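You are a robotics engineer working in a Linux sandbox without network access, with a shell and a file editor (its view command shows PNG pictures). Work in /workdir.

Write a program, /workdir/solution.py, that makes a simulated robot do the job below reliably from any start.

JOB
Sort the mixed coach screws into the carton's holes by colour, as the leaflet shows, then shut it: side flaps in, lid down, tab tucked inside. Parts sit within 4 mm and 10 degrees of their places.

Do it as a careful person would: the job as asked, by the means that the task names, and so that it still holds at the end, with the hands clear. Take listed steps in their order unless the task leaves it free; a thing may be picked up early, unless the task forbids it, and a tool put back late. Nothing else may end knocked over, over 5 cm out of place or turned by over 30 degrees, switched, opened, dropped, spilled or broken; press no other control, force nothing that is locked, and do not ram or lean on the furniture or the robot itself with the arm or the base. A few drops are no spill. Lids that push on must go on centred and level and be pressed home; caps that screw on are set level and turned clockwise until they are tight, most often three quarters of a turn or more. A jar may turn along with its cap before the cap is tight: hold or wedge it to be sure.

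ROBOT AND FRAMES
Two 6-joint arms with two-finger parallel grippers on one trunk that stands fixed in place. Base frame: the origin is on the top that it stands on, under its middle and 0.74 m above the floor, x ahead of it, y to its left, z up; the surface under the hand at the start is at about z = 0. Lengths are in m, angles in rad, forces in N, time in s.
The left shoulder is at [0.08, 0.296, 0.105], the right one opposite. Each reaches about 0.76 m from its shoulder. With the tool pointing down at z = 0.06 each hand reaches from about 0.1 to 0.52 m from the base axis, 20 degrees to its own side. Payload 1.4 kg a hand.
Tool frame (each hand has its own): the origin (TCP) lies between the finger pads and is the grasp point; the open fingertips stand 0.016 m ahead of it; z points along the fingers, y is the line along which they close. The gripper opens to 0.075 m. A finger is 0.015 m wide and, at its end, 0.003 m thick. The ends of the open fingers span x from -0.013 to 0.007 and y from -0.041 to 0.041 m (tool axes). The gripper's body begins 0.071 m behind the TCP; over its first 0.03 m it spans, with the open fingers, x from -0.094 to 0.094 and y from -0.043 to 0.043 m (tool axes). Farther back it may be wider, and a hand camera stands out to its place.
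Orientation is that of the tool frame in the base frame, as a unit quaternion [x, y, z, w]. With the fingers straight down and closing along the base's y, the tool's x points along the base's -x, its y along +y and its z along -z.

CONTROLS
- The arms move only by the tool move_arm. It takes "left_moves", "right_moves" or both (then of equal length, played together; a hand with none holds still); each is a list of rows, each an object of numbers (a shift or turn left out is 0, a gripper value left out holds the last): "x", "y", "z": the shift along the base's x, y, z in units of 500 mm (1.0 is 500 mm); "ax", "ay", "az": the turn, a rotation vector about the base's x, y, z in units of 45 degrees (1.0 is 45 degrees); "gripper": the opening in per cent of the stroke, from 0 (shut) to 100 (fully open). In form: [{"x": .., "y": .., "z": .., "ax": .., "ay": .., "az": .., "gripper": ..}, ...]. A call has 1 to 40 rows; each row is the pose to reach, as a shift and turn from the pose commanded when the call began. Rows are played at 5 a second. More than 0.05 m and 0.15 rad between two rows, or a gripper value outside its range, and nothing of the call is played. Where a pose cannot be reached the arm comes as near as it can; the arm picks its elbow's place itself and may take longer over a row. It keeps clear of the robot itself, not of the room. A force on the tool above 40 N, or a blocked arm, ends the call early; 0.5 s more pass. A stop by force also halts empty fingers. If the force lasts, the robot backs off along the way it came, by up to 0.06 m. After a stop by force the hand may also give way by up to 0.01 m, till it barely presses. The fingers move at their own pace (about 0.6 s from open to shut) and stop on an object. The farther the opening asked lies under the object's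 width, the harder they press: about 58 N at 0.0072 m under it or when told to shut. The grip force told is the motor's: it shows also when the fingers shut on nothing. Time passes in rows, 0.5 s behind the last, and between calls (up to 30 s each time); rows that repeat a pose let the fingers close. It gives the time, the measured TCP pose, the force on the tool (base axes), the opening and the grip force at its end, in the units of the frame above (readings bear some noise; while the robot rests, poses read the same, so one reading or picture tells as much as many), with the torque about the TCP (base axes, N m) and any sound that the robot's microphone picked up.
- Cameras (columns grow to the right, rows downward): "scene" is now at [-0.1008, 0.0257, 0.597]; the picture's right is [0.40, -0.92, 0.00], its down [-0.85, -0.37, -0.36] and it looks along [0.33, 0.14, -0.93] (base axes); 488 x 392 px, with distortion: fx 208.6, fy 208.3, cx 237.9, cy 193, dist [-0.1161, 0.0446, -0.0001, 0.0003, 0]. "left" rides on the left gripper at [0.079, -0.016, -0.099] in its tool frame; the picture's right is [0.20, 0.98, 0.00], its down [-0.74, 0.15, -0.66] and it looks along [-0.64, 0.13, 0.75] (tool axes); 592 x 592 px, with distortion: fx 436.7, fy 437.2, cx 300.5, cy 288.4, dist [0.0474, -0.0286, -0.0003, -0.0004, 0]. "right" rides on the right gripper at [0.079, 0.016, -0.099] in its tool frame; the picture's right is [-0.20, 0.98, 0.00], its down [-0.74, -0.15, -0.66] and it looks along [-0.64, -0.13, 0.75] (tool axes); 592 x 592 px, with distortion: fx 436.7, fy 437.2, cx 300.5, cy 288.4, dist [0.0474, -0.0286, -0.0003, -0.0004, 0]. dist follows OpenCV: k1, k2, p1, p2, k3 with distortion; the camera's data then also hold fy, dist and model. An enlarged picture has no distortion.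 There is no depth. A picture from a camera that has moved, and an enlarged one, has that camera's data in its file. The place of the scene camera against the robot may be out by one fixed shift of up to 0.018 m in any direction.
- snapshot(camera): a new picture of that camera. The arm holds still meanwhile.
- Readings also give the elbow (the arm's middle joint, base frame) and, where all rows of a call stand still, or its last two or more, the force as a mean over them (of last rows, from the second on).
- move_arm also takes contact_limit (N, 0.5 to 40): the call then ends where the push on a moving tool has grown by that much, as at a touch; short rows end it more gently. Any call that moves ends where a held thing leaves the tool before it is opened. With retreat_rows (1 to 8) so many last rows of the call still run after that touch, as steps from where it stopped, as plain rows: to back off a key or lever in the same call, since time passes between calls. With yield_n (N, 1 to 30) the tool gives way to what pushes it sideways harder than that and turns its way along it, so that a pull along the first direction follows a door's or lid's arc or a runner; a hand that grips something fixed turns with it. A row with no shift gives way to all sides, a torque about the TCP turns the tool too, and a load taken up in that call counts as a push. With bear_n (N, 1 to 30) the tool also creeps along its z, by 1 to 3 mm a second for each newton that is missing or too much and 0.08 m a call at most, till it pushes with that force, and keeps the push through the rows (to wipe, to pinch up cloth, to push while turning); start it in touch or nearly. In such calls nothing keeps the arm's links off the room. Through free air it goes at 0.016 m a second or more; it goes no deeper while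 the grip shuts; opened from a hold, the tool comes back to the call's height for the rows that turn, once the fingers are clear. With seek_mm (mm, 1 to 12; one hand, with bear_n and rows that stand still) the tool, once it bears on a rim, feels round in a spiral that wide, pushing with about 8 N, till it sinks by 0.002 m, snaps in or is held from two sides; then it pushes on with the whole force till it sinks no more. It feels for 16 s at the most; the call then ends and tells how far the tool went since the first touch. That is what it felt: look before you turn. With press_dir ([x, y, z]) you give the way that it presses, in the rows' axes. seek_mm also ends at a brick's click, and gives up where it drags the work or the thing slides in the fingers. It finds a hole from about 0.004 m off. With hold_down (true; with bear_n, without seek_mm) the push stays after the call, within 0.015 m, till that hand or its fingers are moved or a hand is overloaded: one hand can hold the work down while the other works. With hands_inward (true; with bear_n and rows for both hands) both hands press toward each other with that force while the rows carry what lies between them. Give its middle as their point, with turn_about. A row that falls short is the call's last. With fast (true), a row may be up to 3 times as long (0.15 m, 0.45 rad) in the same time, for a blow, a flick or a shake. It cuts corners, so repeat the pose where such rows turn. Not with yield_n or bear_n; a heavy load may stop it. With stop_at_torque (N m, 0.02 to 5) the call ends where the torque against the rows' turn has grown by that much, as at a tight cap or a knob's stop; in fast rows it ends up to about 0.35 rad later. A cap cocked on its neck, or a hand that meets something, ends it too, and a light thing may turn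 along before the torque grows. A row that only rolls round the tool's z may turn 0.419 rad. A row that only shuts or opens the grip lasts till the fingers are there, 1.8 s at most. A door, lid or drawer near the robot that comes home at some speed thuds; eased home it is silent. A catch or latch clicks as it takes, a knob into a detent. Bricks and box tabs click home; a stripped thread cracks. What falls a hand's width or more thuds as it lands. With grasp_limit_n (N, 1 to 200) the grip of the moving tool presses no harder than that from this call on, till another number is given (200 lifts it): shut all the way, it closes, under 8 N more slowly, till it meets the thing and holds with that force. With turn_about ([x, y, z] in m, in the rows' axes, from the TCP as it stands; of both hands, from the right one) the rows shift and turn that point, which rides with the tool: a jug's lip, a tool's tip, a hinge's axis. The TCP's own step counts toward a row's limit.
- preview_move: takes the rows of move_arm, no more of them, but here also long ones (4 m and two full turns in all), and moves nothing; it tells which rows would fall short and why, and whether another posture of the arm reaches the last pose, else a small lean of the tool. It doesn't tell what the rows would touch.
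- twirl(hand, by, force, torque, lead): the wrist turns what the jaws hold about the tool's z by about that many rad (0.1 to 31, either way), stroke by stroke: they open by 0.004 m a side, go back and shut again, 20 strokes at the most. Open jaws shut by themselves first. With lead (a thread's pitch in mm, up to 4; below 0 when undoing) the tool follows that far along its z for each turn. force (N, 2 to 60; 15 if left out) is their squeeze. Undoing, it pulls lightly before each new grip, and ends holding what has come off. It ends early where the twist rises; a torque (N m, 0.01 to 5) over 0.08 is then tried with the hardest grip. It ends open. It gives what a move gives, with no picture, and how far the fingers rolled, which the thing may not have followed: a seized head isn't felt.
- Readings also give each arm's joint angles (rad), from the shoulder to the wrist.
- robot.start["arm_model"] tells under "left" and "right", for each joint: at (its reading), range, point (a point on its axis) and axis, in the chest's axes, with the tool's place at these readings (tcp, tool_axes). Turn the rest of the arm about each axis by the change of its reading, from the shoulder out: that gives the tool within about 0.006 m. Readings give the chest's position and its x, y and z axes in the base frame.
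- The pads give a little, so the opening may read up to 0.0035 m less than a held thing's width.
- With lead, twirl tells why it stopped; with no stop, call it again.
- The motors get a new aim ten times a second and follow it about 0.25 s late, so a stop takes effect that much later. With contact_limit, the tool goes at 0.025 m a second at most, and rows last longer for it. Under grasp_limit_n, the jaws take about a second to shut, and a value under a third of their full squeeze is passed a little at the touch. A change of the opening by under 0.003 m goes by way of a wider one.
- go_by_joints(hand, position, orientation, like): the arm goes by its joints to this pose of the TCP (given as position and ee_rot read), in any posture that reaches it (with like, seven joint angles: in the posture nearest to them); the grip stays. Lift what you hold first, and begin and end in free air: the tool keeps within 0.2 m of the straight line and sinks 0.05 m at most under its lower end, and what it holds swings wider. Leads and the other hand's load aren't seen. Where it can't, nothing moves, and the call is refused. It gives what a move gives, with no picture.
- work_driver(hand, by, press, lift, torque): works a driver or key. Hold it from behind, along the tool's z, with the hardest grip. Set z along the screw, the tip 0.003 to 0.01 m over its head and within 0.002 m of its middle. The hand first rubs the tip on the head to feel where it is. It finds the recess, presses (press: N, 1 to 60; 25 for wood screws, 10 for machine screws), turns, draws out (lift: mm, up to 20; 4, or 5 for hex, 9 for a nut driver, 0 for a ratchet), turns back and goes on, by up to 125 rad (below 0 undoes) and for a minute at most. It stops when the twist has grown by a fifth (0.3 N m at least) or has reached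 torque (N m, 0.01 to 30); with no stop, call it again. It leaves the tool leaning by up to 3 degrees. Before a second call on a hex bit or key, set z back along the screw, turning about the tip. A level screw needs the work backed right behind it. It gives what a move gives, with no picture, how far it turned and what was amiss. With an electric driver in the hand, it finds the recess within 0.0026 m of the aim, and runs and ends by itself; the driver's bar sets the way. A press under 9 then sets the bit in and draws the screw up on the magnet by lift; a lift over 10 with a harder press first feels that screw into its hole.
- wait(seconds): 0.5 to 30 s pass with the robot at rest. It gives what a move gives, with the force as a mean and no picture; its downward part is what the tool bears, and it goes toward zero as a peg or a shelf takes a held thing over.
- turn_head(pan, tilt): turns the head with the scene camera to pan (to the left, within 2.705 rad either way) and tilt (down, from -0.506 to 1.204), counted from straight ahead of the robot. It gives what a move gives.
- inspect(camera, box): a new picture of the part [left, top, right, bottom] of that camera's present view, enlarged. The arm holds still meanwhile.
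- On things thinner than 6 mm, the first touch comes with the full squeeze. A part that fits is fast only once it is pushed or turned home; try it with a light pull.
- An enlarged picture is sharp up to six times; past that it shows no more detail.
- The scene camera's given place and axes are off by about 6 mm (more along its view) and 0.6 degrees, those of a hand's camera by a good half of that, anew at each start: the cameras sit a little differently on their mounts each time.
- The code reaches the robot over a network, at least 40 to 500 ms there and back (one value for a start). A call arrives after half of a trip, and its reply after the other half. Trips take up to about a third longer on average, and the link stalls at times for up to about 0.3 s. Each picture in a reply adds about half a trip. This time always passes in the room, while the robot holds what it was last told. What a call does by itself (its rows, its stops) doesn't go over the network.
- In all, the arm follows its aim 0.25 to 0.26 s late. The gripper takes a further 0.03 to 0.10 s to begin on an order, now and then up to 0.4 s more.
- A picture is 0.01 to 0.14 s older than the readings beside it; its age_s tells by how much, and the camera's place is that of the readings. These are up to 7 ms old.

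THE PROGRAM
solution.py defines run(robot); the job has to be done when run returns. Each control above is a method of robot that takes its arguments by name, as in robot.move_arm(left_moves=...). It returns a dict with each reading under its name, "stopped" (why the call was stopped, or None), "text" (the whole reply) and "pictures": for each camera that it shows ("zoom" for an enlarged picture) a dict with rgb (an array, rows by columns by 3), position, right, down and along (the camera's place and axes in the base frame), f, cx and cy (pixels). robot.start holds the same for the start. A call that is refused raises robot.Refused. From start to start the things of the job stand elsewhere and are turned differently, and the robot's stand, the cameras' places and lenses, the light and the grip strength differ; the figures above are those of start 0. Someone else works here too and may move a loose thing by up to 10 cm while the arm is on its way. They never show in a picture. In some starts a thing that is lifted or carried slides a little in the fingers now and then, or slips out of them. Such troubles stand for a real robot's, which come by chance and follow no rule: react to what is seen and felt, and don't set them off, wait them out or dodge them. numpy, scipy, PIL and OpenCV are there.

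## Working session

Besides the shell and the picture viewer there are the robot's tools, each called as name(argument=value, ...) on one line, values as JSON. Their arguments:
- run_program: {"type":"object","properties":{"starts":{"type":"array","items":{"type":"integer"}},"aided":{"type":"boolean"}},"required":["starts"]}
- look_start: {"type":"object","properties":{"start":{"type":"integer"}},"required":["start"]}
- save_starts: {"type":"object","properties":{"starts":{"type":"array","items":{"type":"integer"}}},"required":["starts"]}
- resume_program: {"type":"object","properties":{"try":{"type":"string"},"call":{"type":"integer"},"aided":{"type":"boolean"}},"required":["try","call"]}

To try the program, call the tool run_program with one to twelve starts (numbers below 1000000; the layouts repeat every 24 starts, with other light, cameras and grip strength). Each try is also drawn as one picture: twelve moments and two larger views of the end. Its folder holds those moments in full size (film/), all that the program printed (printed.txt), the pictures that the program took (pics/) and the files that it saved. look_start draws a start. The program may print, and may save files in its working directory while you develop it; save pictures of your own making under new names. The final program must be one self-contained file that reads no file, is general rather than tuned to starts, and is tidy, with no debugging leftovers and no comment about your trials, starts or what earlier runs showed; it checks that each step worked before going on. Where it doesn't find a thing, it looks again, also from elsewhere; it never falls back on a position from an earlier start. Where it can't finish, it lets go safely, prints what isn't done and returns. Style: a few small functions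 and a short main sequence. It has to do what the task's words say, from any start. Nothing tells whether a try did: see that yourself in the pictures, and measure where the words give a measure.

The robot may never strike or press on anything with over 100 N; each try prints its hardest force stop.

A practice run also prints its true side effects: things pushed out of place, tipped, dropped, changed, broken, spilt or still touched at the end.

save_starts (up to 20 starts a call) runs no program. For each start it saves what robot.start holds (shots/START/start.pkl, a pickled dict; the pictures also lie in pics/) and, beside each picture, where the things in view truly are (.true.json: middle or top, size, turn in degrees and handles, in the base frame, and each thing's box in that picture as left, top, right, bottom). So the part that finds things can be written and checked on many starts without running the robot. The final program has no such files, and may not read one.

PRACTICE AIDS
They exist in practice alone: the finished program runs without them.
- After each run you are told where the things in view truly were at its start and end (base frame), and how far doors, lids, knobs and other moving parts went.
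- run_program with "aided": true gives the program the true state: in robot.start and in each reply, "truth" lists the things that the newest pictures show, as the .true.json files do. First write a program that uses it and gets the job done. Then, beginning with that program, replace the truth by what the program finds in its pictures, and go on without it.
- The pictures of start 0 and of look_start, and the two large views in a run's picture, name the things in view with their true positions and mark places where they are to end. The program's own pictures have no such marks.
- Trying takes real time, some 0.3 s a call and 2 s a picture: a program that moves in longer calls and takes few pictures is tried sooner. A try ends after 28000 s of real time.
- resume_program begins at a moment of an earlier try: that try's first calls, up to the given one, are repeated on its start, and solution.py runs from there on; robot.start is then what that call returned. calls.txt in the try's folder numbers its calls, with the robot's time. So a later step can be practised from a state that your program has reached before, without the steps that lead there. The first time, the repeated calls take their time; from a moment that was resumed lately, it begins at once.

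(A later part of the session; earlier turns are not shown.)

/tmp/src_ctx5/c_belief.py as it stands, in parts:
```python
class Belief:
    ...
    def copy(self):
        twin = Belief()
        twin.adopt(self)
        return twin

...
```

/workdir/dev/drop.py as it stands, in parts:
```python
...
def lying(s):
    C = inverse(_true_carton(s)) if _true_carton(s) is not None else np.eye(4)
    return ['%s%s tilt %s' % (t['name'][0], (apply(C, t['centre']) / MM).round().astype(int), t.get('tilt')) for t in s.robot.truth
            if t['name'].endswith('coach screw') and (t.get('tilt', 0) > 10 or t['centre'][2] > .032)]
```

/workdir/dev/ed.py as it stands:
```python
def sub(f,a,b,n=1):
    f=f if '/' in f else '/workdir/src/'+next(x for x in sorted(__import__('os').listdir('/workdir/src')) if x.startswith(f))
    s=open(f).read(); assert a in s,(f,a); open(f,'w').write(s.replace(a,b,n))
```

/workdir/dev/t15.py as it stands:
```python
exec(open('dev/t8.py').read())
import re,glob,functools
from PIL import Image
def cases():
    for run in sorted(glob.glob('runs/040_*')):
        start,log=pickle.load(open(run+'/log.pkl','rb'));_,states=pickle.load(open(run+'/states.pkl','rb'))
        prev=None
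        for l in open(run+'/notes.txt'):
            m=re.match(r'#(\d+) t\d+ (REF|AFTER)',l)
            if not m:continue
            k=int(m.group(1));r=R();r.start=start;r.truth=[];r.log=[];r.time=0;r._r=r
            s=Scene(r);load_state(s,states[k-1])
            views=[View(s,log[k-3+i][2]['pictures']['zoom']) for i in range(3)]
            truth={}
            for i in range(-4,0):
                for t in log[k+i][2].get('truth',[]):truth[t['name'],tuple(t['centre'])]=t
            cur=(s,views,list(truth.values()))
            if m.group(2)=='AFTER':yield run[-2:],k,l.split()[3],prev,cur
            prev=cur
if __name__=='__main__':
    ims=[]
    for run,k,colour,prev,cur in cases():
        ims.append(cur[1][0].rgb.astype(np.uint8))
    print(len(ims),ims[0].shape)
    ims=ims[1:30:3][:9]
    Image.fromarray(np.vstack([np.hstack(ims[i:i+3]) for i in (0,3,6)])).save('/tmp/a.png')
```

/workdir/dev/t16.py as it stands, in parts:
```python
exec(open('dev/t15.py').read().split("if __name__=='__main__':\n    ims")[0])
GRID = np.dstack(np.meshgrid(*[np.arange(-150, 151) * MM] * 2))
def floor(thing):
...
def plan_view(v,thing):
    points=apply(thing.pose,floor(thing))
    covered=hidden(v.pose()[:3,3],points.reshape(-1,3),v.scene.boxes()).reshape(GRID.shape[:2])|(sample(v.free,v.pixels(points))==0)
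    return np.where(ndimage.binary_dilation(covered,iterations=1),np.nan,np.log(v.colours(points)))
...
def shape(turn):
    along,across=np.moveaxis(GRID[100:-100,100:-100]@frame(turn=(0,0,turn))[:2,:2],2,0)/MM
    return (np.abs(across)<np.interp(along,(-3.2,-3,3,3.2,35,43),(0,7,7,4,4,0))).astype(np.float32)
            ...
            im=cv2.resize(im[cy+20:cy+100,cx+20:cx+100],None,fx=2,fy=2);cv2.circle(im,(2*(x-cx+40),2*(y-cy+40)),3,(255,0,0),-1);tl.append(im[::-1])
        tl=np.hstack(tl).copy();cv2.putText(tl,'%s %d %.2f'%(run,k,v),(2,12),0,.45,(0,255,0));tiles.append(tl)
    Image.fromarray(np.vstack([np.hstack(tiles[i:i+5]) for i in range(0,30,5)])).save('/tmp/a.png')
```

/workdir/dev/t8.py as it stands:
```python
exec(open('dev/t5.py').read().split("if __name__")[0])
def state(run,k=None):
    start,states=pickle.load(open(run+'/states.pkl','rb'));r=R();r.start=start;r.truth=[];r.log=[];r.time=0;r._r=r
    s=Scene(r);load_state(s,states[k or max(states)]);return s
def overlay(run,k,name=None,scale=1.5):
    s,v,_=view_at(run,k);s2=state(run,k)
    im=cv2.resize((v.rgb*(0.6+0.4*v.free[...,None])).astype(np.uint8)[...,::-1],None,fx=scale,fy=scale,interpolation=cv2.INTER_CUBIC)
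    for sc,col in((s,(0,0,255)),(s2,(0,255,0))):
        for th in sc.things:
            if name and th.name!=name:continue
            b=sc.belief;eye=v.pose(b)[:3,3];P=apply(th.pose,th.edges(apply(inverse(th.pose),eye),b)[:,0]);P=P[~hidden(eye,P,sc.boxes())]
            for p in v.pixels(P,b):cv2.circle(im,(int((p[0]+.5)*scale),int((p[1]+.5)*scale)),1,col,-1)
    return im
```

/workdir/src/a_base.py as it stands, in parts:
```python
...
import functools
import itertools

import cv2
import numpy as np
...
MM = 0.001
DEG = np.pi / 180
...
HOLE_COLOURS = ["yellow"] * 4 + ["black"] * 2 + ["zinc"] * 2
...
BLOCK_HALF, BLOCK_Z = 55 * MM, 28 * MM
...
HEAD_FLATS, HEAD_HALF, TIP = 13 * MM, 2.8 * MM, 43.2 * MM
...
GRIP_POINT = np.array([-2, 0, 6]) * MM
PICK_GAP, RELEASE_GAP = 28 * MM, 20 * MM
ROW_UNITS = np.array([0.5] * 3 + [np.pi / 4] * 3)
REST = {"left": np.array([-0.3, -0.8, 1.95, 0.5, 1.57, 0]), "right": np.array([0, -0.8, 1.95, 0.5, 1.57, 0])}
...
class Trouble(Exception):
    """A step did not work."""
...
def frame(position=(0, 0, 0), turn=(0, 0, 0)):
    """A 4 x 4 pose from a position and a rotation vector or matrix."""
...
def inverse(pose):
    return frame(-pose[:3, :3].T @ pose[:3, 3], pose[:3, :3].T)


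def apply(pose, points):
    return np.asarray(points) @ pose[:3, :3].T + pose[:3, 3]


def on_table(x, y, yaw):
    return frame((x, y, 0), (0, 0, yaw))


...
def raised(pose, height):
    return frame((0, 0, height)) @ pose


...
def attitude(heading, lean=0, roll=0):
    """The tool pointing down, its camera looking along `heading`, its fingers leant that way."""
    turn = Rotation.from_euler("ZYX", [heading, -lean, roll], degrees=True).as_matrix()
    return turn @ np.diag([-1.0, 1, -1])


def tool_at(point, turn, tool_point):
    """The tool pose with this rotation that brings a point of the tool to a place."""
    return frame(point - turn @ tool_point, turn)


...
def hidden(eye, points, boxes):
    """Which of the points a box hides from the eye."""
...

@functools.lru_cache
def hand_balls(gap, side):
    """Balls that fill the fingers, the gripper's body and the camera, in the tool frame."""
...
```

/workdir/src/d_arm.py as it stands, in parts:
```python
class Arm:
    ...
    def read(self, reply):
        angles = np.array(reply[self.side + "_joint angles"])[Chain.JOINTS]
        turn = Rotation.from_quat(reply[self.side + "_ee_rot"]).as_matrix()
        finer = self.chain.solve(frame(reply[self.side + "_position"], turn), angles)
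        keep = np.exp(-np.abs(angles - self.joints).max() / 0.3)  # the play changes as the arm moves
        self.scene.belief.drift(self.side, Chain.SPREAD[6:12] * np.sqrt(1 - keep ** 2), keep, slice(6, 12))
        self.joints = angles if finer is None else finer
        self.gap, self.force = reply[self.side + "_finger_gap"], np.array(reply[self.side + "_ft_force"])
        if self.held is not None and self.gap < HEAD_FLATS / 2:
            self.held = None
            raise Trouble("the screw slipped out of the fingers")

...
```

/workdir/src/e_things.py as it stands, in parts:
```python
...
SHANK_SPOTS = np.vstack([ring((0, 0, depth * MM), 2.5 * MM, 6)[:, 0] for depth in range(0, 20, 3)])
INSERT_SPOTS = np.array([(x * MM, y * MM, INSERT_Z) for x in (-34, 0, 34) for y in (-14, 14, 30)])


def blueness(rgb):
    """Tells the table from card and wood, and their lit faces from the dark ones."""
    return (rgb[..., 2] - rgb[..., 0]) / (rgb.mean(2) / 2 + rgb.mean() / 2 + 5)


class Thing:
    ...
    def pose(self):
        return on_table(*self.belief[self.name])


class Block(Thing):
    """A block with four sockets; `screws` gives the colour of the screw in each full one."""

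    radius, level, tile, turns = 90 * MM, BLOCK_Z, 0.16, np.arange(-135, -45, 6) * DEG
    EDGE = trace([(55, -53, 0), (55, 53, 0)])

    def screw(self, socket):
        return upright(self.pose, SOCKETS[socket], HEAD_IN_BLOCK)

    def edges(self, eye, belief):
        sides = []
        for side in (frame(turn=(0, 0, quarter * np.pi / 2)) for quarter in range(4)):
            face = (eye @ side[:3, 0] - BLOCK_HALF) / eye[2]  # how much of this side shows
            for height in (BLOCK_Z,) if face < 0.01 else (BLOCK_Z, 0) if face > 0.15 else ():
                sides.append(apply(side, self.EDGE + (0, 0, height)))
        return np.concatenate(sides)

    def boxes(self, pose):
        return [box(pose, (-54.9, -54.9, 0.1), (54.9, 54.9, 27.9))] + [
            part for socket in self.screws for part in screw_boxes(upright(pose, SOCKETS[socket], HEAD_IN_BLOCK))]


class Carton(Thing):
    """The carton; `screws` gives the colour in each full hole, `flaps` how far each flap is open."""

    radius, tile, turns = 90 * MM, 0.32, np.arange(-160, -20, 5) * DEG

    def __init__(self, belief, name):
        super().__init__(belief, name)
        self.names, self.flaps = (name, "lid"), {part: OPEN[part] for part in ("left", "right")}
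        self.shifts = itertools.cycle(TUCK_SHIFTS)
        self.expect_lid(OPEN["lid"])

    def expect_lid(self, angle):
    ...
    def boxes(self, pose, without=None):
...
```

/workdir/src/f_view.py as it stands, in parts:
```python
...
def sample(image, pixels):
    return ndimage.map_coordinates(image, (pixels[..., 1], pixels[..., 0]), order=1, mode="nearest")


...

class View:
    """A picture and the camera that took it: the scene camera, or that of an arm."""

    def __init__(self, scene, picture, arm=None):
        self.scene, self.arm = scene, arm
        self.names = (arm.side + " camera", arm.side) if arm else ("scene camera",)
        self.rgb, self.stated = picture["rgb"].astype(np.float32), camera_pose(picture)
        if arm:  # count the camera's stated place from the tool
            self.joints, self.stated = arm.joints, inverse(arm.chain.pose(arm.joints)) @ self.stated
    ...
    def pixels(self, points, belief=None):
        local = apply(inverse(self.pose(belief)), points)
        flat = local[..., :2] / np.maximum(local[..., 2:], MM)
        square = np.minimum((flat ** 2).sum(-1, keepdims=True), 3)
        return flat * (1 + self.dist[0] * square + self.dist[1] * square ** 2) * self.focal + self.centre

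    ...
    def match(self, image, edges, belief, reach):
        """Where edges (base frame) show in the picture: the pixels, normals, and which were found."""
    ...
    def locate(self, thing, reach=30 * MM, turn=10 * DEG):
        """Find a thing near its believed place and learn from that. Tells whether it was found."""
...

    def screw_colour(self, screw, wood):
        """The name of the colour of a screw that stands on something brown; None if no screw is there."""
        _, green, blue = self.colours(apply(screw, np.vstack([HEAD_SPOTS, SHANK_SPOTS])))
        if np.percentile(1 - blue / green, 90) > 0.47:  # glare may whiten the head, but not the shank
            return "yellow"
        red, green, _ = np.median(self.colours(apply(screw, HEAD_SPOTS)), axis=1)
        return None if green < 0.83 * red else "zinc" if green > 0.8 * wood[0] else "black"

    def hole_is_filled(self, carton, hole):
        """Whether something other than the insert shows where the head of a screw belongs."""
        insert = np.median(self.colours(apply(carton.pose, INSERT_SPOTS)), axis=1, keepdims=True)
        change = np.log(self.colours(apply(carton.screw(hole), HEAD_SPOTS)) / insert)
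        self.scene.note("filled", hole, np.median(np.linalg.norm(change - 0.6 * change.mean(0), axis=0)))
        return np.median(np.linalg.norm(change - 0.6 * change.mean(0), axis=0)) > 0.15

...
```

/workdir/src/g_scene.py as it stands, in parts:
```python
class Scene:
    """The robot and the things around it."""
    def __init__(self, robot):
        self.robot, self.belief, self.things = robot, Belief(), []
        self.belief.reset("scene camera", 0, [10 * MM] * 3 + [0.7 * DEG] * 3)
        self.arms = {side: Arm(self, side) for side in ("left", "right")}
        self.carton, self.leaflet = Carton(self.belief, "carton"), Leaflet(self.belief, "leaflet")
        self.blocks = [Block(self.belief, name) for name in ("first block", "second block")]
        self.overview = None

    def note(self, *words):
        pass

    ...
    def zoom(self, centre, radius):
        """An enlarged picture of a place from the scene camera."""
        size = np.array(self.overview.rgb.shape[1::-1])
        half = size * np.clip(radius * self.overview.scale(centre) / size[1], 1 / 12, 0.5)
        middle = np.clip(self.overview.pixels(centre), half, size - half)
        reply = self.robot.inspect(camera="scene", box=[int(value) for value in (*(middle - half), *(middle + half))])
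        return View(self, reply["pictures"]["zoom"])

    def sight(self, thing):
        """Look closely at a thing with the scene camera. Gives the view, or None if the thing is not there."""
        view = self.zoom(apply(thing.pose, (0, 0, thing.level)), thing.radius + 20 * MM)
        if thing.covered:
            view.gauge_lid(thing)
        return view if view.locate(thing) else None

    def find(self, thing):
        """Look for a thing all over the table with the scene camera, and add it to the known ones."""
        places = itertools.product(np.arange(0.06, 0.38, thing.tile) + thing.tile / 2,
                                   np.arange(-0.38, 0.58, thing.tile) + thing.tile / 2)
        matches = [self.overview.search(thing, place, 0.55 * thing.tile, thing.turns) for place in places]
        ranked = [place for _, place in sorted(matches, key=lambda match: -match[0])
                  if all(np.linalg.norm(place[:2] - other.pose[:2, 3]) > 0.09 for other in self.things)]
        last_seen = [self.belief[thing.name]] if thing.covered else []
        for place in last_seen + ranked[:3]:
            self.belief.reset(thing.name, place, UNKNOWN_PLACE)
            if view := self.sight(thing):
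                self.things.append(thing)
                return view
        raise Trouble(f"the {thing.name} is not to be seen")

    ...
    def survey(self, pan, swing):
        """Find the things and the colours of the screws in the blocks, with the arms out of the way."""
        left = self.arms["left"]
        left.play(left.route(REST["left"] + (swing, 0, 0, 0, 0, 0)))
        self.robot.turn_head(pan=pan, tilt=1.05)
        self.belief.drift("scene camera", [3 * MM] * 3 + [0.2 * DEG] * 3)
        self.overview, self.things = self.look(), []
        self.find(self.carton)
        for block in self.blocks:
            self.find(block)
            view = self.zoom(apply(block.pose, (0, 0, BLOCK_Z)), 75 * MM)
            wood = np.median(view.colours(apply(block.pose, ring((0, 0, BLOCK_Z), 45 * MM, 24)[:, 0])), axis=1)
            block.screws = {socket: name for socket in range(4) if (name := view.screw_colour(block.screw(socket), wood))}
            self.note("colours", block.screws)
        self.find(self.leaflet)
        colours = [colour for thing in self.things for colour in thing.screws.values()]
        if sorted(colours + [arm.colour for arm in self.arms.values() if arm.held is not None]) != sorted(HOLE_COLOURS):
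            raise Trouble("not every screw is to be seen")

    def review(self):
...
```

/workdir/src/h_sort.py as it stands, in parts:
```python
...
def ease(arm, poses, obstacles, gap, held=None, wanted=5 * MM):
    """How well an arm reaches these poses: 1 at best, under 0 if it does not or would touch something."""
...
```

View /tmp/a.png

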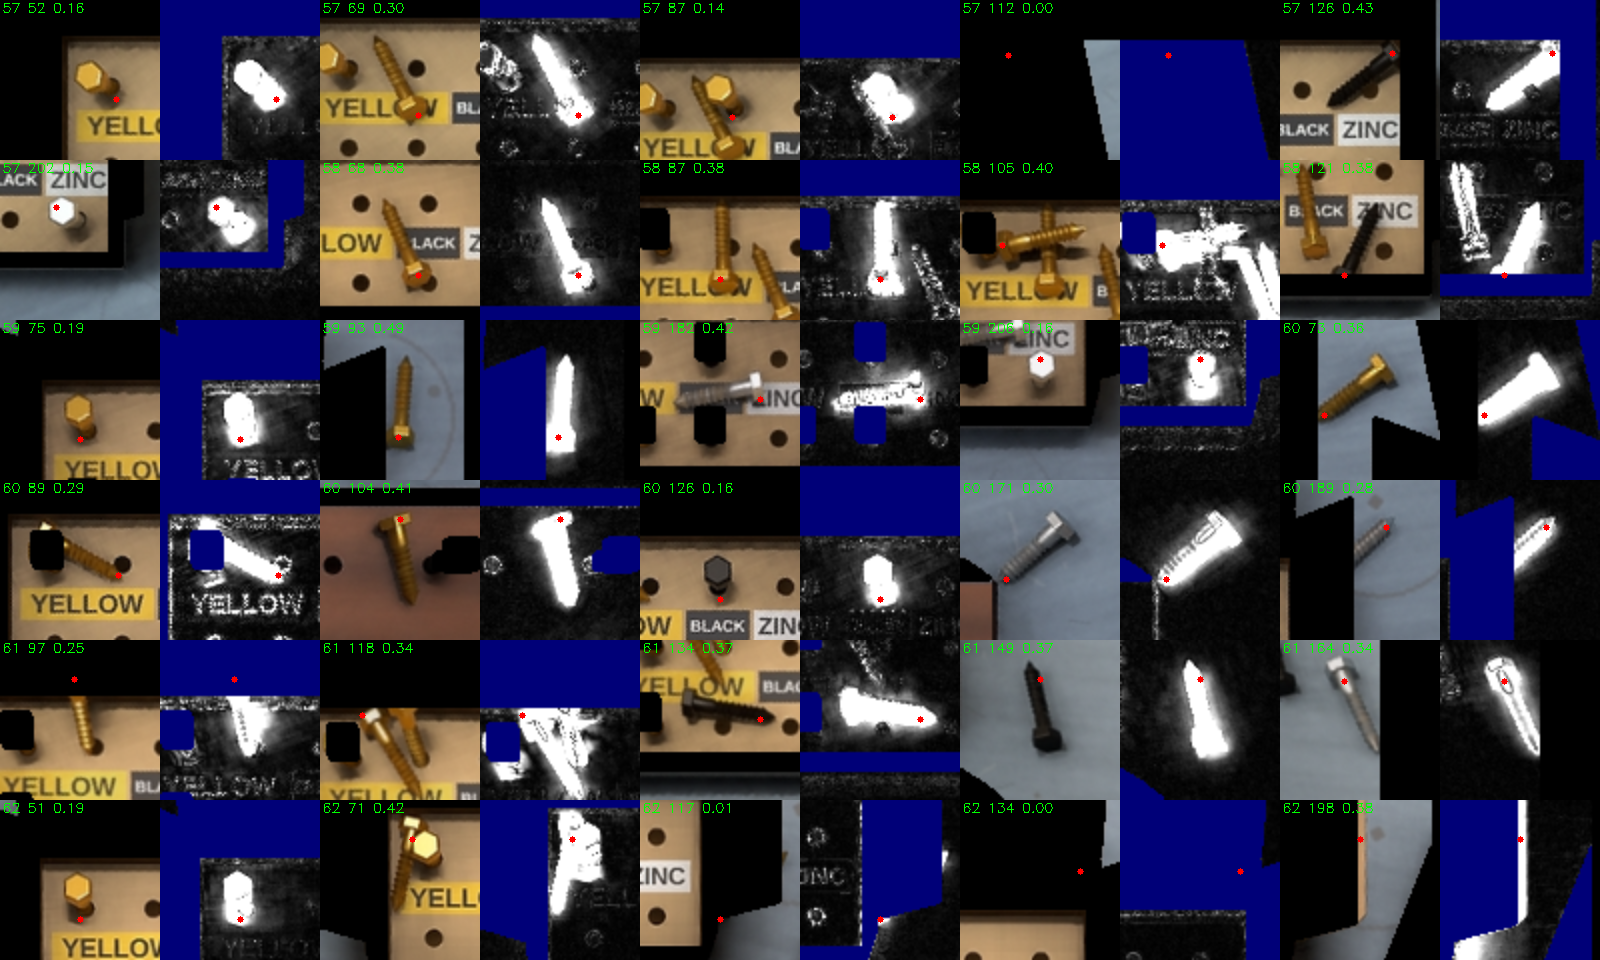

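```bash
cd /workdir; python3 - <<'EOF'
exec(open('dev/t16.py').read().split("if __name__=='__main__':\n    tiles")[0])
data=[]
for run,k,colour,prev,cur in cases():
    s,views,truth=cur;s0,views0,truth0=prev;res=[]
    for i,(th,th0) in enumerate(zip((s.carton,*s.blocks),(s0.carton,*s0.blocks))):
        views0[i].locate(th0);views[i].locate(th)
        T=min([t for t in truth if t['name'] in('coach screw carton','screw block')],key=lambda t:np.linalg.norm(th.pose[:2,3]-t['centre'][:2]))
        P=th.pose.copy();P[:2,3]=T['centre'][:2]
        res.append((plan_view(views[i],th).astype(np.float32),plan_view(views0[i],th0).astype(np.float32),P))
    data.append((run,k,colour,res,[t for t in truth if t['name']==colour+' coach screw' and t.get('tilt',0)>10]))
pickle.dump(data,open('/tmp/strays.pkl','wb'))
EOF
cat > dev/t17.py <<'EOF'
exec(open('dev/t16.py').read().split("if __name__=='__main__':\n    tiles")[0])
data=pickle.load(open('/tmp/strays.pkl','rb'))
def tensor(images):
    dy,dx=np.nan_to_num(np.gradient(images,axis=(1,2)))
    return ((dx+1j*dy)**2).sum(0)
def best(now,before,W=0.8,th=0.12,EW=1.0):
    d=now-before; d-=np.nanmedian(d,axis=(1,2),keepdims=True)
    c=np.linalg.norm(d-W*d.mean(0),axis=0)
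    e=np.nan_to_num(np.clip(c/th-1,-1,1));J=tensor(d);J/=np.abs(J)+0.1**2
    out=[]
    for turn in np.arange(0,360,5)*DEG:
        m=cv2.GaussianBlur(shape(turn),None,.7);T=tensor(m[None]);T/=np.abs(T).sum()
        sc=sum(cv2.filter2D(a.astype(np.float32),-1,b,borderType=cv2.BORDER_CONSTANT) for a,b in((e,m/m.sum()),(J.real,EW*T.real),(J.imag,EW*T.imag)))
        _,v,_,(x,y)=cv2.minMaxLoc(sc);out.append((v,x,y,turn))
    return max(out),c
if __name__=='__main__':
    tiles=[]
    for run,k,colour,rs,ts in data:
        res=[(*best(now,before,*map(float,sys.argv[1:])),now,P) for now,before,P in rs]
        (v,x,y,turn),c,now,P=max(res,key=lambda r:r[0])
        mid=apply(P,np.r_[GRID[y,x],0]+20.2*MM*np.array([np.cos(turn),np.sin(turn),0]))
        t=min(ts,key=lambda t:np.linalg.norm(mid-t['centre']),default=None)
        print(run,k,colour,'%.2f'%v,t and ((mid-t['centre'])/MM).round()[:2],t and t['tilt'],end=' | ')
        a=np.nan_to_num(np.exp(now)-10).clip(0,255).transpose(1,2,0).astype(np.uint8);b=np.dstack([np.nan_to_num(c/0.3*255).clip(0,255).astype(np.uint8)]*3);b[np.isnan(c)]=(0,0,120)
        tl=[]
        for im in (a,b):
            im=np.pad(im,((60,60),(60,60),(0,0)));cx,cy=int(x+20*np.cos(turn)),int(y+20*np.sin(turn))
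            im=cv2.resize(im[cy+20:cy+100,cx+20:cx+100],None,fx=2,fy=2);cv2.circle(im,(2*(x-cx+40),2*(y-cy+40)),3,(255,0,0),-1);cv2.circle(im,(int(2*(x-cx+40+43*np.cos(turn))),int(2*(y-cy+40+43*np.sin(turn)))),2,(0,255,0),-1);tl.append(im[::-1])
        tl=np.hstack(tl).copy();cv2.putText(tl,'%s %d %.2f'%(run,k,v),(2,12),0,.45,(0,255,0));tiles.append(tl)
    Image.fromarray(np.vstack([np.hstack(tiles[i:i+5]) for i in range(0,30,5)])).save('/tmp/a.png')
EOF
python3 dev/t17.py 0.8 0.12 1.5| grep -v '^#'
```

```text
#0 t0 locate scene camera carton 210 0.995 0 
#0 t0 locate scene camera carton 205 0.972 0 
#0 t0 locate scene camera first block 159 0.988 0.677 
#0 t0 locate scene camera first block 150 0.98 0 
#0 t0 locate scene camera second block 140 1 1.08 
#0 t0 locate scene camera second block 140 1 1.08 
#0 t0 locate scene camera carton 205 0.972 0 
#0 t0 locate scene camera carton 200 0.948 0 
#0 t0 locate scene camera first block 150 0.98 0 
#0 t0 locate scene camera first block 148 0.974 0 
#0 t0 locate scene camera second block 140 1 1.08 
#0 t0 locate scene camera second block 140 1 1.08 
#0 t0 locate scene camera carton 199 0.943 0 
#0 t0 locate scene camera carton 198 0.938 0 
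#0 t0 locate scene camera first block 148 0.974 0 
#0 t0 locate scene camera first block 149 0.98 0 
#0 t0 locate scene camera second block 140 1 1.08 
#0 t0 locate scene camera second block 140 1 1.08 
#0 t0 locate scene camera carton 197 0.934 0 
#0 t0 locate scene camera carton 203 0.962 0 
#0 t0 locate scene camera first block 149 0.98 0 
#0 t0 locate scene camera first block 149 0.98 0 
#0 t0 locate scene camera second block 140 1 1.08 
#0 t0 locate scene camera second block 140 1 1.08 
#0 t0 locate scene camera carton 203 0.962 0 
#0 t0 locate scene camera carton 197 0.934 0 
#0 t0 locate scene camera first block 149 0.98 0 
#0 t0 locate scene camera first block 150 0.987 0 
#0 t0 locate scene camera second block 140 1 1.08 
#0 t0 locate scene camera second block 140 1 1.08 
#0 t0 locate scene camera carton 174 0.93 0.631 
#0 t0 locate scene camera carton 172 0.92 0 
#0 t0 locate scene camera first block 153 0.987 0.664 
#0 t0 locate scene camera first block 154 0.994 0.664 
#0 t0 locate scene camera second block 140 1 1.08 
#0 t0 locate scene camera second block 140 1 1.08 
#0 t0 locate scene camera carton 202 0.99 0 
#0 t0 locate scene camera carton 193 0.946 0 
#0 t0 locate scene camera first block 164 0.937 0 
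#0 t0 locate scene camera first block 164 0.937 0 
#0 t0 locate scene camera second block 134 1 0 
#0 t0 locate scene camera second block 134 1 0.692 
#0 t0 locate scene camera carton 194 0.951 0 
#0 t0 locate scene camera carton 188 0.922 0 
#0 t0 locate scene camera first block 164 0.937 0 
#0 t0 locate scene camera first block 163 0.931 0 
#0 t0 locate scene camera second block 134 1 0 
#0 t0 locate scene camera second block 134 1 0 
#0 t0 locate scene camera carton 189 0.926 0 
#0 t0 locate scene camera carton 186 0.912 0.656 
#0 t0 locate scene camera first block 163 0.931 0 
#0 t0 locate scene camera first block 167 0.954 0 
#0 t0 locate scene camera second block 134 1 0.702 
#0 t0 locate scene camera second block 134 1 0 
#0 t0 locate scene camera carton 187 0.917 0 
#0 t0 locate scene camera carton 188 0.922 0 
#0 t0 locate scene camera first block 167 0.954 0 
#0 t0 locate scene camera first block 166 0.949 0 
#0 t0 locate scene camera second block 134 1 0 
#0 t0 locate scene camera second block 134 1 0 
#0 t0 locate scene camera carton 191 0.955 0 
#0 t0 locate scene camera carton 189 0.945 0 
#0 t0 locate scene camera first block 189 0.9 0 
#0 t0 locate scene camera first block 188 0.895 0 
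#0 t0 locate scene camera second block 209 0.995 0 
#0 t0 locate scene camera second block 209 0.995 0 
#0 t0 locate scene camera carton 190 0.95 0 
#0 t0 locate scene camera carton 191 0.955 0 
#0 t0 locate scene camera first block 190 0.905 0 
#0 t0 locate scene camera first block 192 0.914 0 
#0 t0 locate scene camera second block 209 0.995 0 
#0 t0 locate scene camera second block 210 1 0 
#0 t0 locate scene camera carton 143 0.923 0.645 
#0 t0 locate scene camera carton 133 0.858 0.706 
#0 t0 locate scene camera first block 192 0.914 0.67 
#0 t0 locate scene camera first block 189 0.9 0.67 
#0 t0 locate scene camera second block 210 1 0 
#0 t0 locate scene camera second block 210 1 0 
#0 t0 locate scene camera carton 133 0.858 0.746 
#0 t0 locate scene camera carton 120 0.774 0.724 
#0 t0 locate scene camera carton 120 0.774 0 MOVED
#0 t0 locate scene camera first block 188 0.895 0 
#0 t0 locate scene camera first block 201 0.957 0 
#0 t0 locate scene camera second block 210 1 0 
#0 t0 locate scene camera second block 210 1 0 
#0 t0 locate scene camera carton 202 0.99 0 
#0 t0 locate scene camera carton 202 0.99 0 
#0 t0 locate scene camera first block 140 1 2.19 
#0 t0 locate scene camera first block 140 1 2.19 
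#0 t0 locate scene camera second block 151 1 0.68 
#0 t0 locate scene camera second block 153 1 0.675 
#0 t0 locate scene camera carton 202 0.99 0 
#0 t0 locate scene camera carton 200 0.98 0 
#0 t0 locate scene camera first block 140 1 2.2 
#0 t0 locate scene camera first block 140 1 2.2 
#0 t0 locate scene camera second block 153 1 0.685 
#0 t0 locate scene camera second block 153 1 0.675 
#0 t0 locate scene camera carton 201 0.985 0 
#0 t0 locate scene camera carton 198 0.971 0 
#0 t0 locate scene camera first block 140 1 2.2 
#0 t0 locate scene camera first block 140 1 2.19 
#0 t0 locate scene camera second block 153 1 0.685 
#0 t0 locate scene camera second block 153 1 0.675 
#0 t0 locate scene camera carton 200 0.98 0 
#0 t0 locate scene camera carton 196 0.961 0 
#0 t0 locate scene camera first block 140 1 2.2 
#0 t0 locate scene camera first block 140 1 2.2 
#0 t0 locate scene camera second block 153 1 0.685 
#0 t0 locate scene camera second block 153 1 0.675 
#0 t0 locate scene camera carton 179 0.932 0 
#0 t0 locate scene camera carton 179 0.932 0 
#0 t0 locate scene camera first block 138 0.986 2.2 
#0 t0 locate scene camera first block 140 1 2.2 
#0 t0 locate scene camera second block 153 1 0.671 
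#0 t0 locate scene camera second block 153 1 0.67 
#0 t0 locate scene camera carton 179 0.932 0 
#0 t0 locate scene camera carton 181 0.943 0 
#0 t0 locate scene camera first block 140 1 2.2 
#0 t0 locate scene camera first block 140 1 2.19 
#0 t0 locate scene camera second block 153 1 0.685 
#0 t0 locate scene camera second block 153 1 0.67 
#0 t0 locate scene camera carton 182 0.978 0 
#0 t0 locate scene camera carton 179 0.962 0 
#0 t0 locate scene camera first block 210 1 0 
#0 t0 locate scene camera first block 210 1 0 
#0 t0 locate scene camera second block 164 0.937 0 
#0 t0 locate scene camera second block 164 0.937 0 
#0 t0 locate scene camera carton 179 0.962 0 
#0 t0 locate scene camera carton 175 0.941 0 
#0 t0 locate scene camera first block 210 1 0 
#0 t0 locate scene camera first block 210 1 0 
#0 t0 locate scene camera second block 164 0.937 0 
#0 t0 locate scene camera second block 167 0.954 0 
#0 t0 locate scene camera carton 176 0.946 0 
#0 t0 locate scene camera carton 166 0.892 0 
#0 t0 locate scene camera first block 210 1 0 
#0 t0 locate scene camera first block 210 1 0 
#0 t0 locate scene camera second block 167 0.954 0 
#0 t0 locate scene camera second block 166 0.949 0 
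#0 t0 locate scene camera carton 166 0.892 0 
#0 t0 locate scene camera carton 167 0.898 0 
#0 t0 locate scene camera first block 210 1 0 
#0 t0 locate scene camera first block 210 1 0 
#0 t0 locate scene camera second block 166 0.949 0 
#0 t0 locate scene camera second block 165 0.943 0 
#0 t0 locate scene camera carton 167 0.898 0 
#0 t0 locate scene camera carton 166 0.892 0 
#0 t0 locate scene camera first block 210 1 0 
#0 t0 locate scene camera first block 210 1 0 
#0 t0 locate scene camera second block 165 0.943 0 
#0 t0 locate scene camera second block 168 0.96 0 
#0 t0 locate scene camera carton 212 0.981 0 
#0 t0 locate scene camera carton 208 0.963 0 
#0 t0 locate scene camera first block 113 0.807 0 
#0 t0 locate scene camera first block 113 0.807 0 MOVED
#0 t0 locate scene camera first block 113 0.807 0 
#0 t0 locate scene camera first block 114 0.814 0 MOVED
#0 t0 locate scene camera second block 169 0.871 0.67 
#0 t0 locate scene camera second block 162 0.835 0.665 
#0 t0 locate scene camera second block 162 0.835 0 MOVED
#0 t0 locate scene camera carton 208 0.963 0 
#0 t0 locate scene camera carton 203 0.94 1.02 
#0 t0 locate scene camera first block 113 0.807 0 
#0 t0 locate scene camera first block 113 0.807 0 MOVED
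#0 t0 locate scene camera first block 110 0.786 0 
#0 t0 locate scene camera first block 111 0.793 0 MOVED
#0 t0 locate scene camera second block 162 0.835 0.67 
#0 t0 locate scene camera second block 162 0.835 0 MOVED
#0 t0 locate scene camera second block 167 0.861 0 
#0 t0 locate scene camera carton 189 0.926 0.892 
#0 t0 locate scene camera carton 189 0.926 0.892 
#0 t0 locate scene camera first block 105 0.75 0 
#0 t0 locate scene camera first block 105 0.75 0 MOVED
#0 t0 locate scene camera first block 114 0.814 0 
#0 t0 locate scene camera first block 115 0.821 0 MOVED
#0 t0 locate scene camera second block 167 0.865 0 
#0 t0 locate scene camera second block 163 0.845 0 
#0 t0 locate scene camera second block 163 0.845 0 MOVED
#0 t0 locate scene camera carton 189 0.926 0 
#0 t0 locate scene camera carton 190 0.931 1.23 
#0 t0 locate scene camera first block 114 0.814 0 
#0 t0 locate scene camera first block 114 0.814 0 MOVED
#0 t0 locate scene camera first block 109 0.779 0 
#0 t0 locate scene camera first block 109 0.779 0 MOVED
#0 t0 locate scene camera second block 163 0.845 0.671 
#0 t0 locate scene camera second block 163 0.845 0 MOVED
#0 t0 locate scene camera second block 163 0.845 0 
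#0 t0 locate scene camera second block 164 0.85 0 MOVED
#0 t0 locate scene camera carton 174 0.967 0.624 
#0 t0 locate scene camera carton 159 0.883 0.624 
#0 t0 locate scene camera first block 115 0.821 0 
#0 t0 locate scene camera first block 115 0.821 0 MOVED
#0 t0 locate scene camera first block 114 0.814 0 
#0 t0 locate scene camera first block 114 0.814 0 MOVED
#0 t0 locate scene camera second block 166 0.86 0 
#0 t0 locate scene camera second block 165 0.855 0 
57 52 yellow 0.61 None None | 57 69 yellow 1.64 [-3. -1.] 86 | 57 87 yellow 0.72 [17. -6.] 86 | 57 112 yellow 0.11 [  -4. -356.] 86 | 57 126 black 1.66 [0. 1.] 84 | 57 202 zinc 0.52 None None | 58 68 yellow 1.72 [1. 1.] 86 | 58 87 yellow 1.58 [-1. -0.] 86 | 58 105 yellow 1.62 [-0.  8.] 88 | 58 121 black 1.51 [ 2. -0.] 86 | 59 75 yellow 0.70 None None | 59 93 yellow 1.94 [-1. -1.] 86 | 59 182 zinc 0.96 [-1. -0.] 86 | 59 206 zinc 0.72 [-36. -31.] 86 | 60 73 yellow 1.97 [-0.  1.] 86 | 60 89 yellow 1.30 [-2. -2.] 86 | 60 104 yellow 1.73 [ 0. -0.] 86 | 60 126 black 0.58 None None | 60 171 zinc 1.44 [-4. -1.] 86 | 60 189 zinc 0.81 [-0. -3.] 86 | 61 97 yellow 0.92 [5. 3.] 33 | 61 118 yellow 1.72 [-2. -1.] 86 | 61 134 black 1.87 [ 0. -0.] 86 | 61 149 black 1.84 [-0. -1.] 86 | 61 164 zinc 1.10 [-2. -3.] 86 | 62 51 yellow 0.53 None None | 62 71 yellow 1.46 [ 2. -0.] 86 | 62 117 yellow 0.12 [73. 94.] 86 | 62 134 black 0.08 None None | 62 198 zinc 1.23 [-1.  1.] 86 | 
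```

View /tmp/a.png

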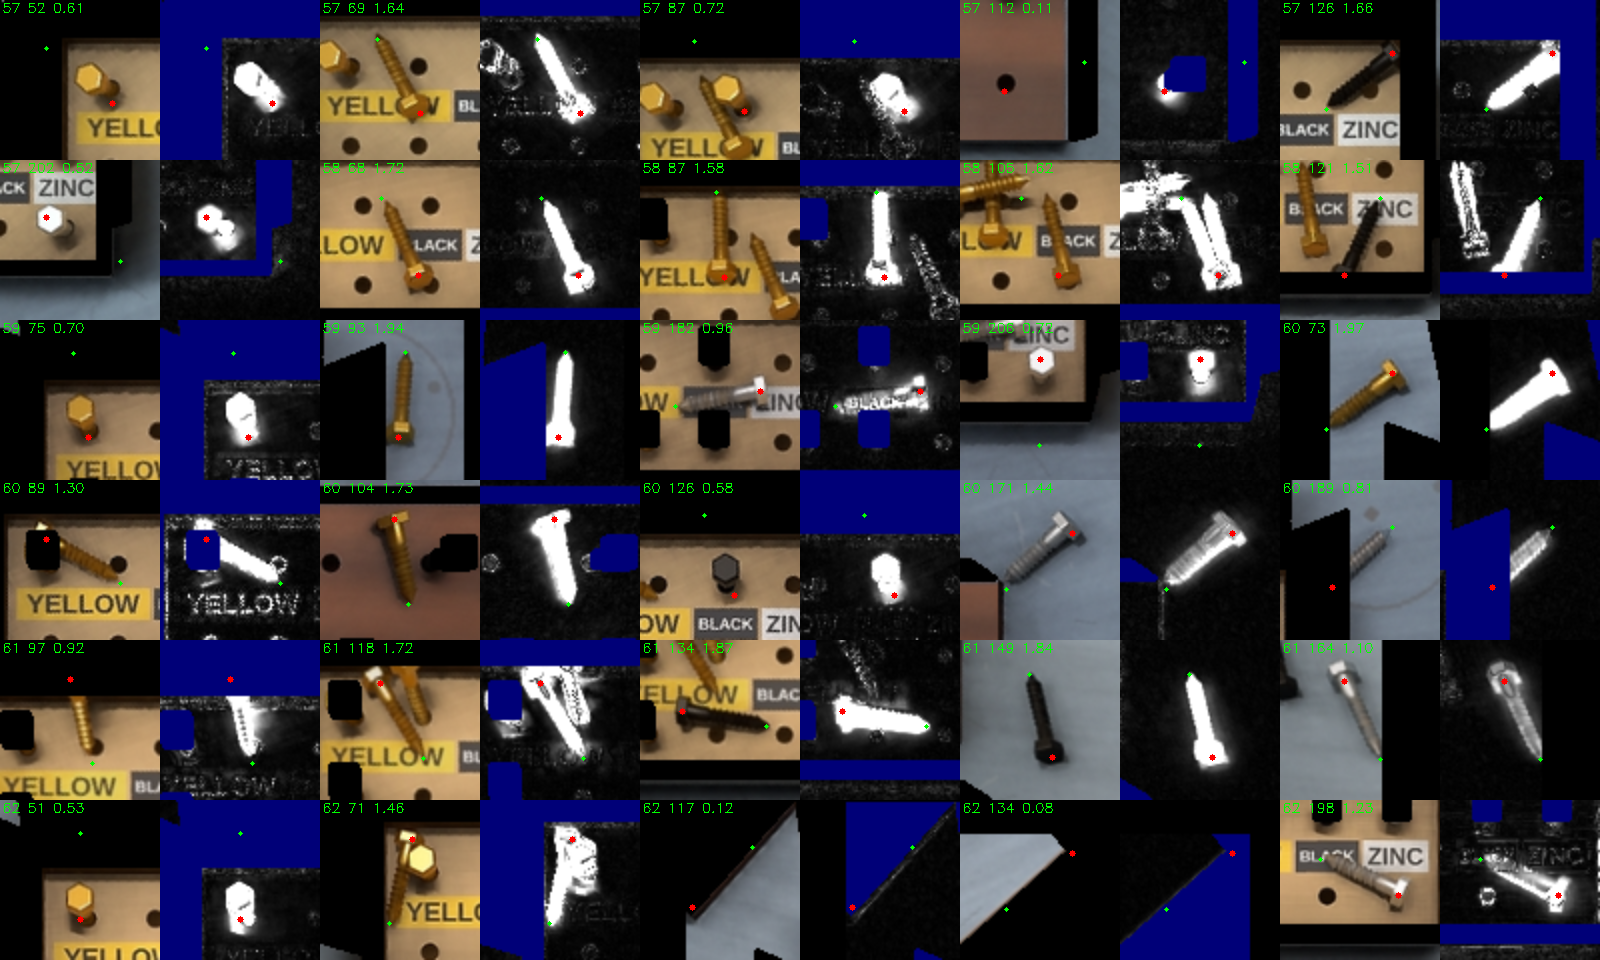

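```bash
cd /workdir; rm -rf /tmp/src_ctx6; cp -r src /tmp/src_ctx6; cp -r src dev/src_v1
python3 - <<'EOF'
exec(open('/workdir/dev/ed.py').read())
sub('a','''PICK_GAP, RELEASE_GAP = 28 * MM, 20 * MM
''','''NIP_POINT = np.array([0, 0, 12]) * MM  # the grip point for a screw that lies flat
PICK_GAP, NIP_GAP, RELEASE_GAP = 28 * MM, 21 * MM, 20 * MM
''')
sub('a','''@functools.lru_cache
def hand_balls''','''def lying(pose, head, yaw):
    """The pose of a screw that lies on a thing, its tip pointing along `yaw`."""
    return pose @ frame(head, (0, 0, yaw)) @ frame(turn=(0, np.pi / 2, 0))


@functools.lru_cache
def hand_balls''')
sub('d','self.gap < HEAD_FLATS / 2','self.gap < 3 * MM')
sub('e','''def blueness(rgb):''','''PLAN = np.dstack(np.meshgrid(*[np.arange(-150, 151) * MM] * 2))  # where a fallen screw is sought around a thing


def blueness(rgb):''')
sub('e','''for y in (-14, 14, 30)])


PLAN''','''for y in (-14, 14, 30)])
PLAN''')
sub('e','''        return on_table(*self.belief[self.name])
''','''        return on_table(*self.belief[self.name])

    def floor(self, places):
        """Where the middle of a screw's head is if it lies at these places (x, y), on the thing or beside it."""
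        return np.concatenate([places, 5.5 * MM + BLOCK_Z * (np.abs(places) < self.half).all(-1, keepdims=True)], -1)
''')
sub('e','''    radius, level, tile, turns = 90 * MM, BLOCK_Z, 0.16, np.arange(-135, -45, 6) * DEG
''','''    half, radius, level, tile, turns = BLOCK_HALF, 90 * MM, BLOCK_Z, 0.16, np.arange(-135, -45, 6) * DEG
''')
sub('e','''    radius, tile, turns = 90 * MM, 0.32,''','''    half, radius, tile, turns = (75 * MM, 45 * MM), 90 * MM, 0.32,''')
sub('f','''class View:''','''def grain(images):
    """The edges in some images as complex numbers, whose angle is twice that of the slope."""
    down, right = np.nan_to_num(np.gradient(images, axis=(1, 2)))
    return ((right + 1j * down) ** 2).sum(0)


def screw_outline(change):
    """The best match of a lying screw in the change between two plans: its score, head (x, y) and yaw."""
    change = change - np.nanmedian(change, axis=(1, 2), keepdims=True)
    tint = np.nan_to_num(np.clip(np.linalg.norm(change - 0.8 * change.mean(0), axis=0) / 0.12 - 1, -1, 1))
    edges, matches = grain(change) / (np.abs(grain(change)) + 0.01), []
    for yaw in np.arange(0, 360, 5) * DEG:
        along, across = np.moveaxis(PLAN[100:-100, 100:-100] @ frame(turn=(0, 0, yaw))[:2, :2], 2, 0) / MM
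        shape = np.abs(across) < np.interp(along, (-3.2, -3, 3, 3.2, 35, 43), (0, 7, 7, 4, 4, 0))
        shape = cv2.GaussianBlur(shape / shape.sum(), None, 0.7)
        outline = 1.5 * grain([shape]) / np.abs(grain([shape])).sum()
        scores = sum(cv2.filter2D(image, -1, model, borderType=cv2.BORDER_CONSTANT)
                     for image, model in ((tint, shape), (edges.real, outline.real), (edges.imag, outline.imag)))
        _, score, _, (column, row) = cv2.minMaxLoc(scores)
        matches.append((score, PLAN[row, column], yaw))
    return max(matches, key=lambda match: match[0])


class View:''')
sub('f','''    def screw_colour(self''','''    def plan(self, thing):
        """The colours on and around a thing, as seen from above in its frame; nan where they are hidden."""
        points = apply(thing.pose, thing.floor(PLAN))
        covered = hidden(self.pose()[:3, 3], points.reshape(-1, 3), self.scene.boxes()).reshape(PLAN.shape[:2])
        covered = ndimage.binary_dilation(covered | (sample(self.free, self.pixels(points)) == 0))
        return np.where(covered, np.nan, np.log(self.colours(points), dtype=float))

    def screw_colour(self''')
sub('g','''        self.overview = None
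''','''        self.overview, self.tidy = None, {}  # `tidy`: the things' plans while no screw lay about
''')
sub('g','''        colours = [colour for thing in self.things for colour in thing.screws.values()]
        if sorted(colours + [arm.colour for arm in self.arms.values() if arm.held is not None]) != sorted(HOLE_COLOURS):
            raise Trouble("not every screw is to be seen")
''','''        if not self.lost():
            self.tidy = self.plans()

    def lost(self):
        """The colours of the screws that are neither in a block, nor in the carton, nor in a hand."""
        colours = [colour for thing in self.things for colour in thing.screws.values()]
        colours += [arm.colour for arm in self.arms.values() if arm.held is not None]
        return list((Counter(HOLE_COLOURS) - Counter(colours)).elements())

    def plans(self):
        return {thing: self.zoom(apply(thing.pose, (0, 0, BLOCK_Z)), 160 * MM).plan(thing)
                for thing in (self.carton, *self.blocks)}

    def fallen_screw(self):
        """The thing on or beside which a screw lies, and the screw's pose; None if there is none to be seen."""
        matches = [(*screw_outline(plan - self.tidy[thing]), thing)
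                   for thing, plan in self.plans().items() if thing in self.tidy]
        score, head, yaw, thing = max(matches, key=lambda match: match[0], default=(0, 0, 0, 0))
        self.note("fallen", score, thing and thing.name, np.array(head) / MM, yaw / DEG)
        if score > 0.78:
            return thing, lying(thing.pose, thing.floor(head), yaw)
''')
sub('g','''            if view := self.sight(thing):
                self.things.append(thing)
                return view
''','''            if self.sight(thing):
                self.things.append(thing)
                return
''')
sub('a','import itertools\n','import itertools\nfrom collections import Counter\n')
EOF
cat > src/j_fallen.py <<'EOF'


# ---------------------------------------------------------------- fallen screws

def take_ways(scene, screw):
    """From above: by the head, so that the screw can be stood up next, or else by any part of it."""
    for depth, (back, lean), arm in itertools.product((0, 24, 32), NIPS, scene.arms.values()):
        turn = attitude(np.arctan2(screw[1, 2], screw[0, 2]) / DEG + back, lean)
        yield arm, tool_at(apply(screw, (0, 0, depth * MM)), turn, NIP_POINT)


def nip_ease(arm, tool):
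    """How well the fingers get down to a lying screw and shut on nothing else."""
    obstacles = arm.scene.obstacles(arm, resting=True)
    return min(ease(arm, [raised(tool, height * MM) for height in (40, 20, 4)], obstacles, gap, wanted=MM)
               for gap in (NIP_GAP, 10 * MM))
EOF
python3 - <<'EOF'
exec(open('/workdir/dev/ed.py').read())
sub('a','''ROW_UNITS =''','''NIPS = ((180, -20), (180, -5), (180, 10), (0, 40), (0, 25), (0, 10), (0, -10), (180, 25), (180, 40))  # heading, lean
ROW_UNITS =''')
EOF
cat > dev/t18.py <<'EOF'
exec(open('dev/t15.py').read().split("if __name__=='__main__':\n    ims")[0])
Scene.note=lambda *a:None
import time
for run,k,colour,prev,cur in cases():
    s,views,truth=cur;s0,views0,truth0=prev;t0=time.time()
    P={th:v.plan(th) for th,v in zip((s.carton,*s.blocks),views)};s.plans=lambda:P
    s.tidy={th:v.plan(th0) for th,th0,v in zip((s.carton,*s.blocks),(s0.carton,*s0.blocks),views0)}
    f=s.fallen_screw();t1=time.time()
    if not f:print(run,k,'none',[h for h in range(8) if h not in s.carton.screws and views[0].hole_is_filled(s.carton,h)]);continue
    th,screw=f;ways=list(take_ways(s,screw));r=[nip_ease(*w) for w in ways]
    r=np.array(r).reshape(3,len(NIPS),2).max(2)
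    print(run,k,th.name,(apply(inverse(th.pose),screw[:3,3])/MM).round(),' '.join(''.join('#' if v>.9 else '+' if v>0 else '.' for v in row) for row in r),'%.1f %.1f'%(t1-t0,time.time()-t1),[h for h in range(8) if h not in s.carton.screws and views[0].hole_is_filled(s.carton,h)])
EOF
python3 dev/t18.py
```

```text
57 52 none [0]
57 69 carton [-14.  -5.  33.] .#.###... ##.##.... ##.##.... 8.0 1.1 [0]
57 87 none [0, 2]
57 112 none [0, 2]
57 126 carton [64. 37. 34.] ......... ....+#... ....##... 7.6 0.7 [0, 2, 6]
57 202 carton [-20.  -1.  33.] .#.###... #+.##.... #+.#..... 7.7 0.9 [0, 2, 7]
58 68 carton [ 12. -17.  34.] ..++##... .#.##.... +#.##.... 8.2 0.9 [5]
58 87 carton [-20.  -2.  34.] .+.###... #+.##.... #+.##.... 7.9 0.9 [2, 5]
58 105 carton [ 11. -17.  34.] ...###... .#.##.... +#.##.... 7.6 0.9 [2, 5]
58 121 carton [ 32. -35.  34.] ......... ..####.## .#####.## 7.3 0.8 [2, 5, 7]
59 75 none [0]
59 93 carton [118.  30.   6.] ......... ......... ......... 8.2 1.1 [0]
59 182 carton [41.  4. 34.] ..###+.#. ......... ......... 8.1 0.7 [0]
59 206 none [0, 7]
60 73 carton [-118.  100.    6.] ........# ......... ....+.... 9.8 1.2 []
60 89 carton [-51.  31.  34.] ......... .....##.# ..+.####. 9.6 0.9 []
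60 104 first block [ 3. 45. 34.] +##...... ......... ......... 8.8 0.9 []
60 126 none [4]
60 171 second block [92. 78.  6.] ####..+#. ###+...#. ###+..... 7.2 1.0 []
60 189 carton [96. 34.  6.] ......... ......#.. ......##. 7.2 0.7 []
61 97 carton [-25.  52.   6.] ......... ......... ......... 8.1 0.8 [2]
61 118 carton [-37.  35.  33.] ......... ....+#### ....#.### 7.9 0.9 [2]
61 134 carton [-33. -10.  34.] .....##.. ..####### ..####.## 9.1 1.1 [2, 3]
61 149 first block [103. -64.   5.] ......#.. ......#.. ......#.. 9.7 1.0 [2, 3]
61 164 first block [132. -58.   6.] ###....#. ###...... ###...... 8.9 1.2 [2, 3]
62 51 none [0]
62 71 carton [-59.  35.  34.] ......... ......... ......... 9.1 0.9 [0]
62 117 none [0]
62 134 none [0]
62 198 carton [ 53. -21.  34.] ....+#.#. .#####.#. .####+.+. 9.8 1.1 [0, 7]
```

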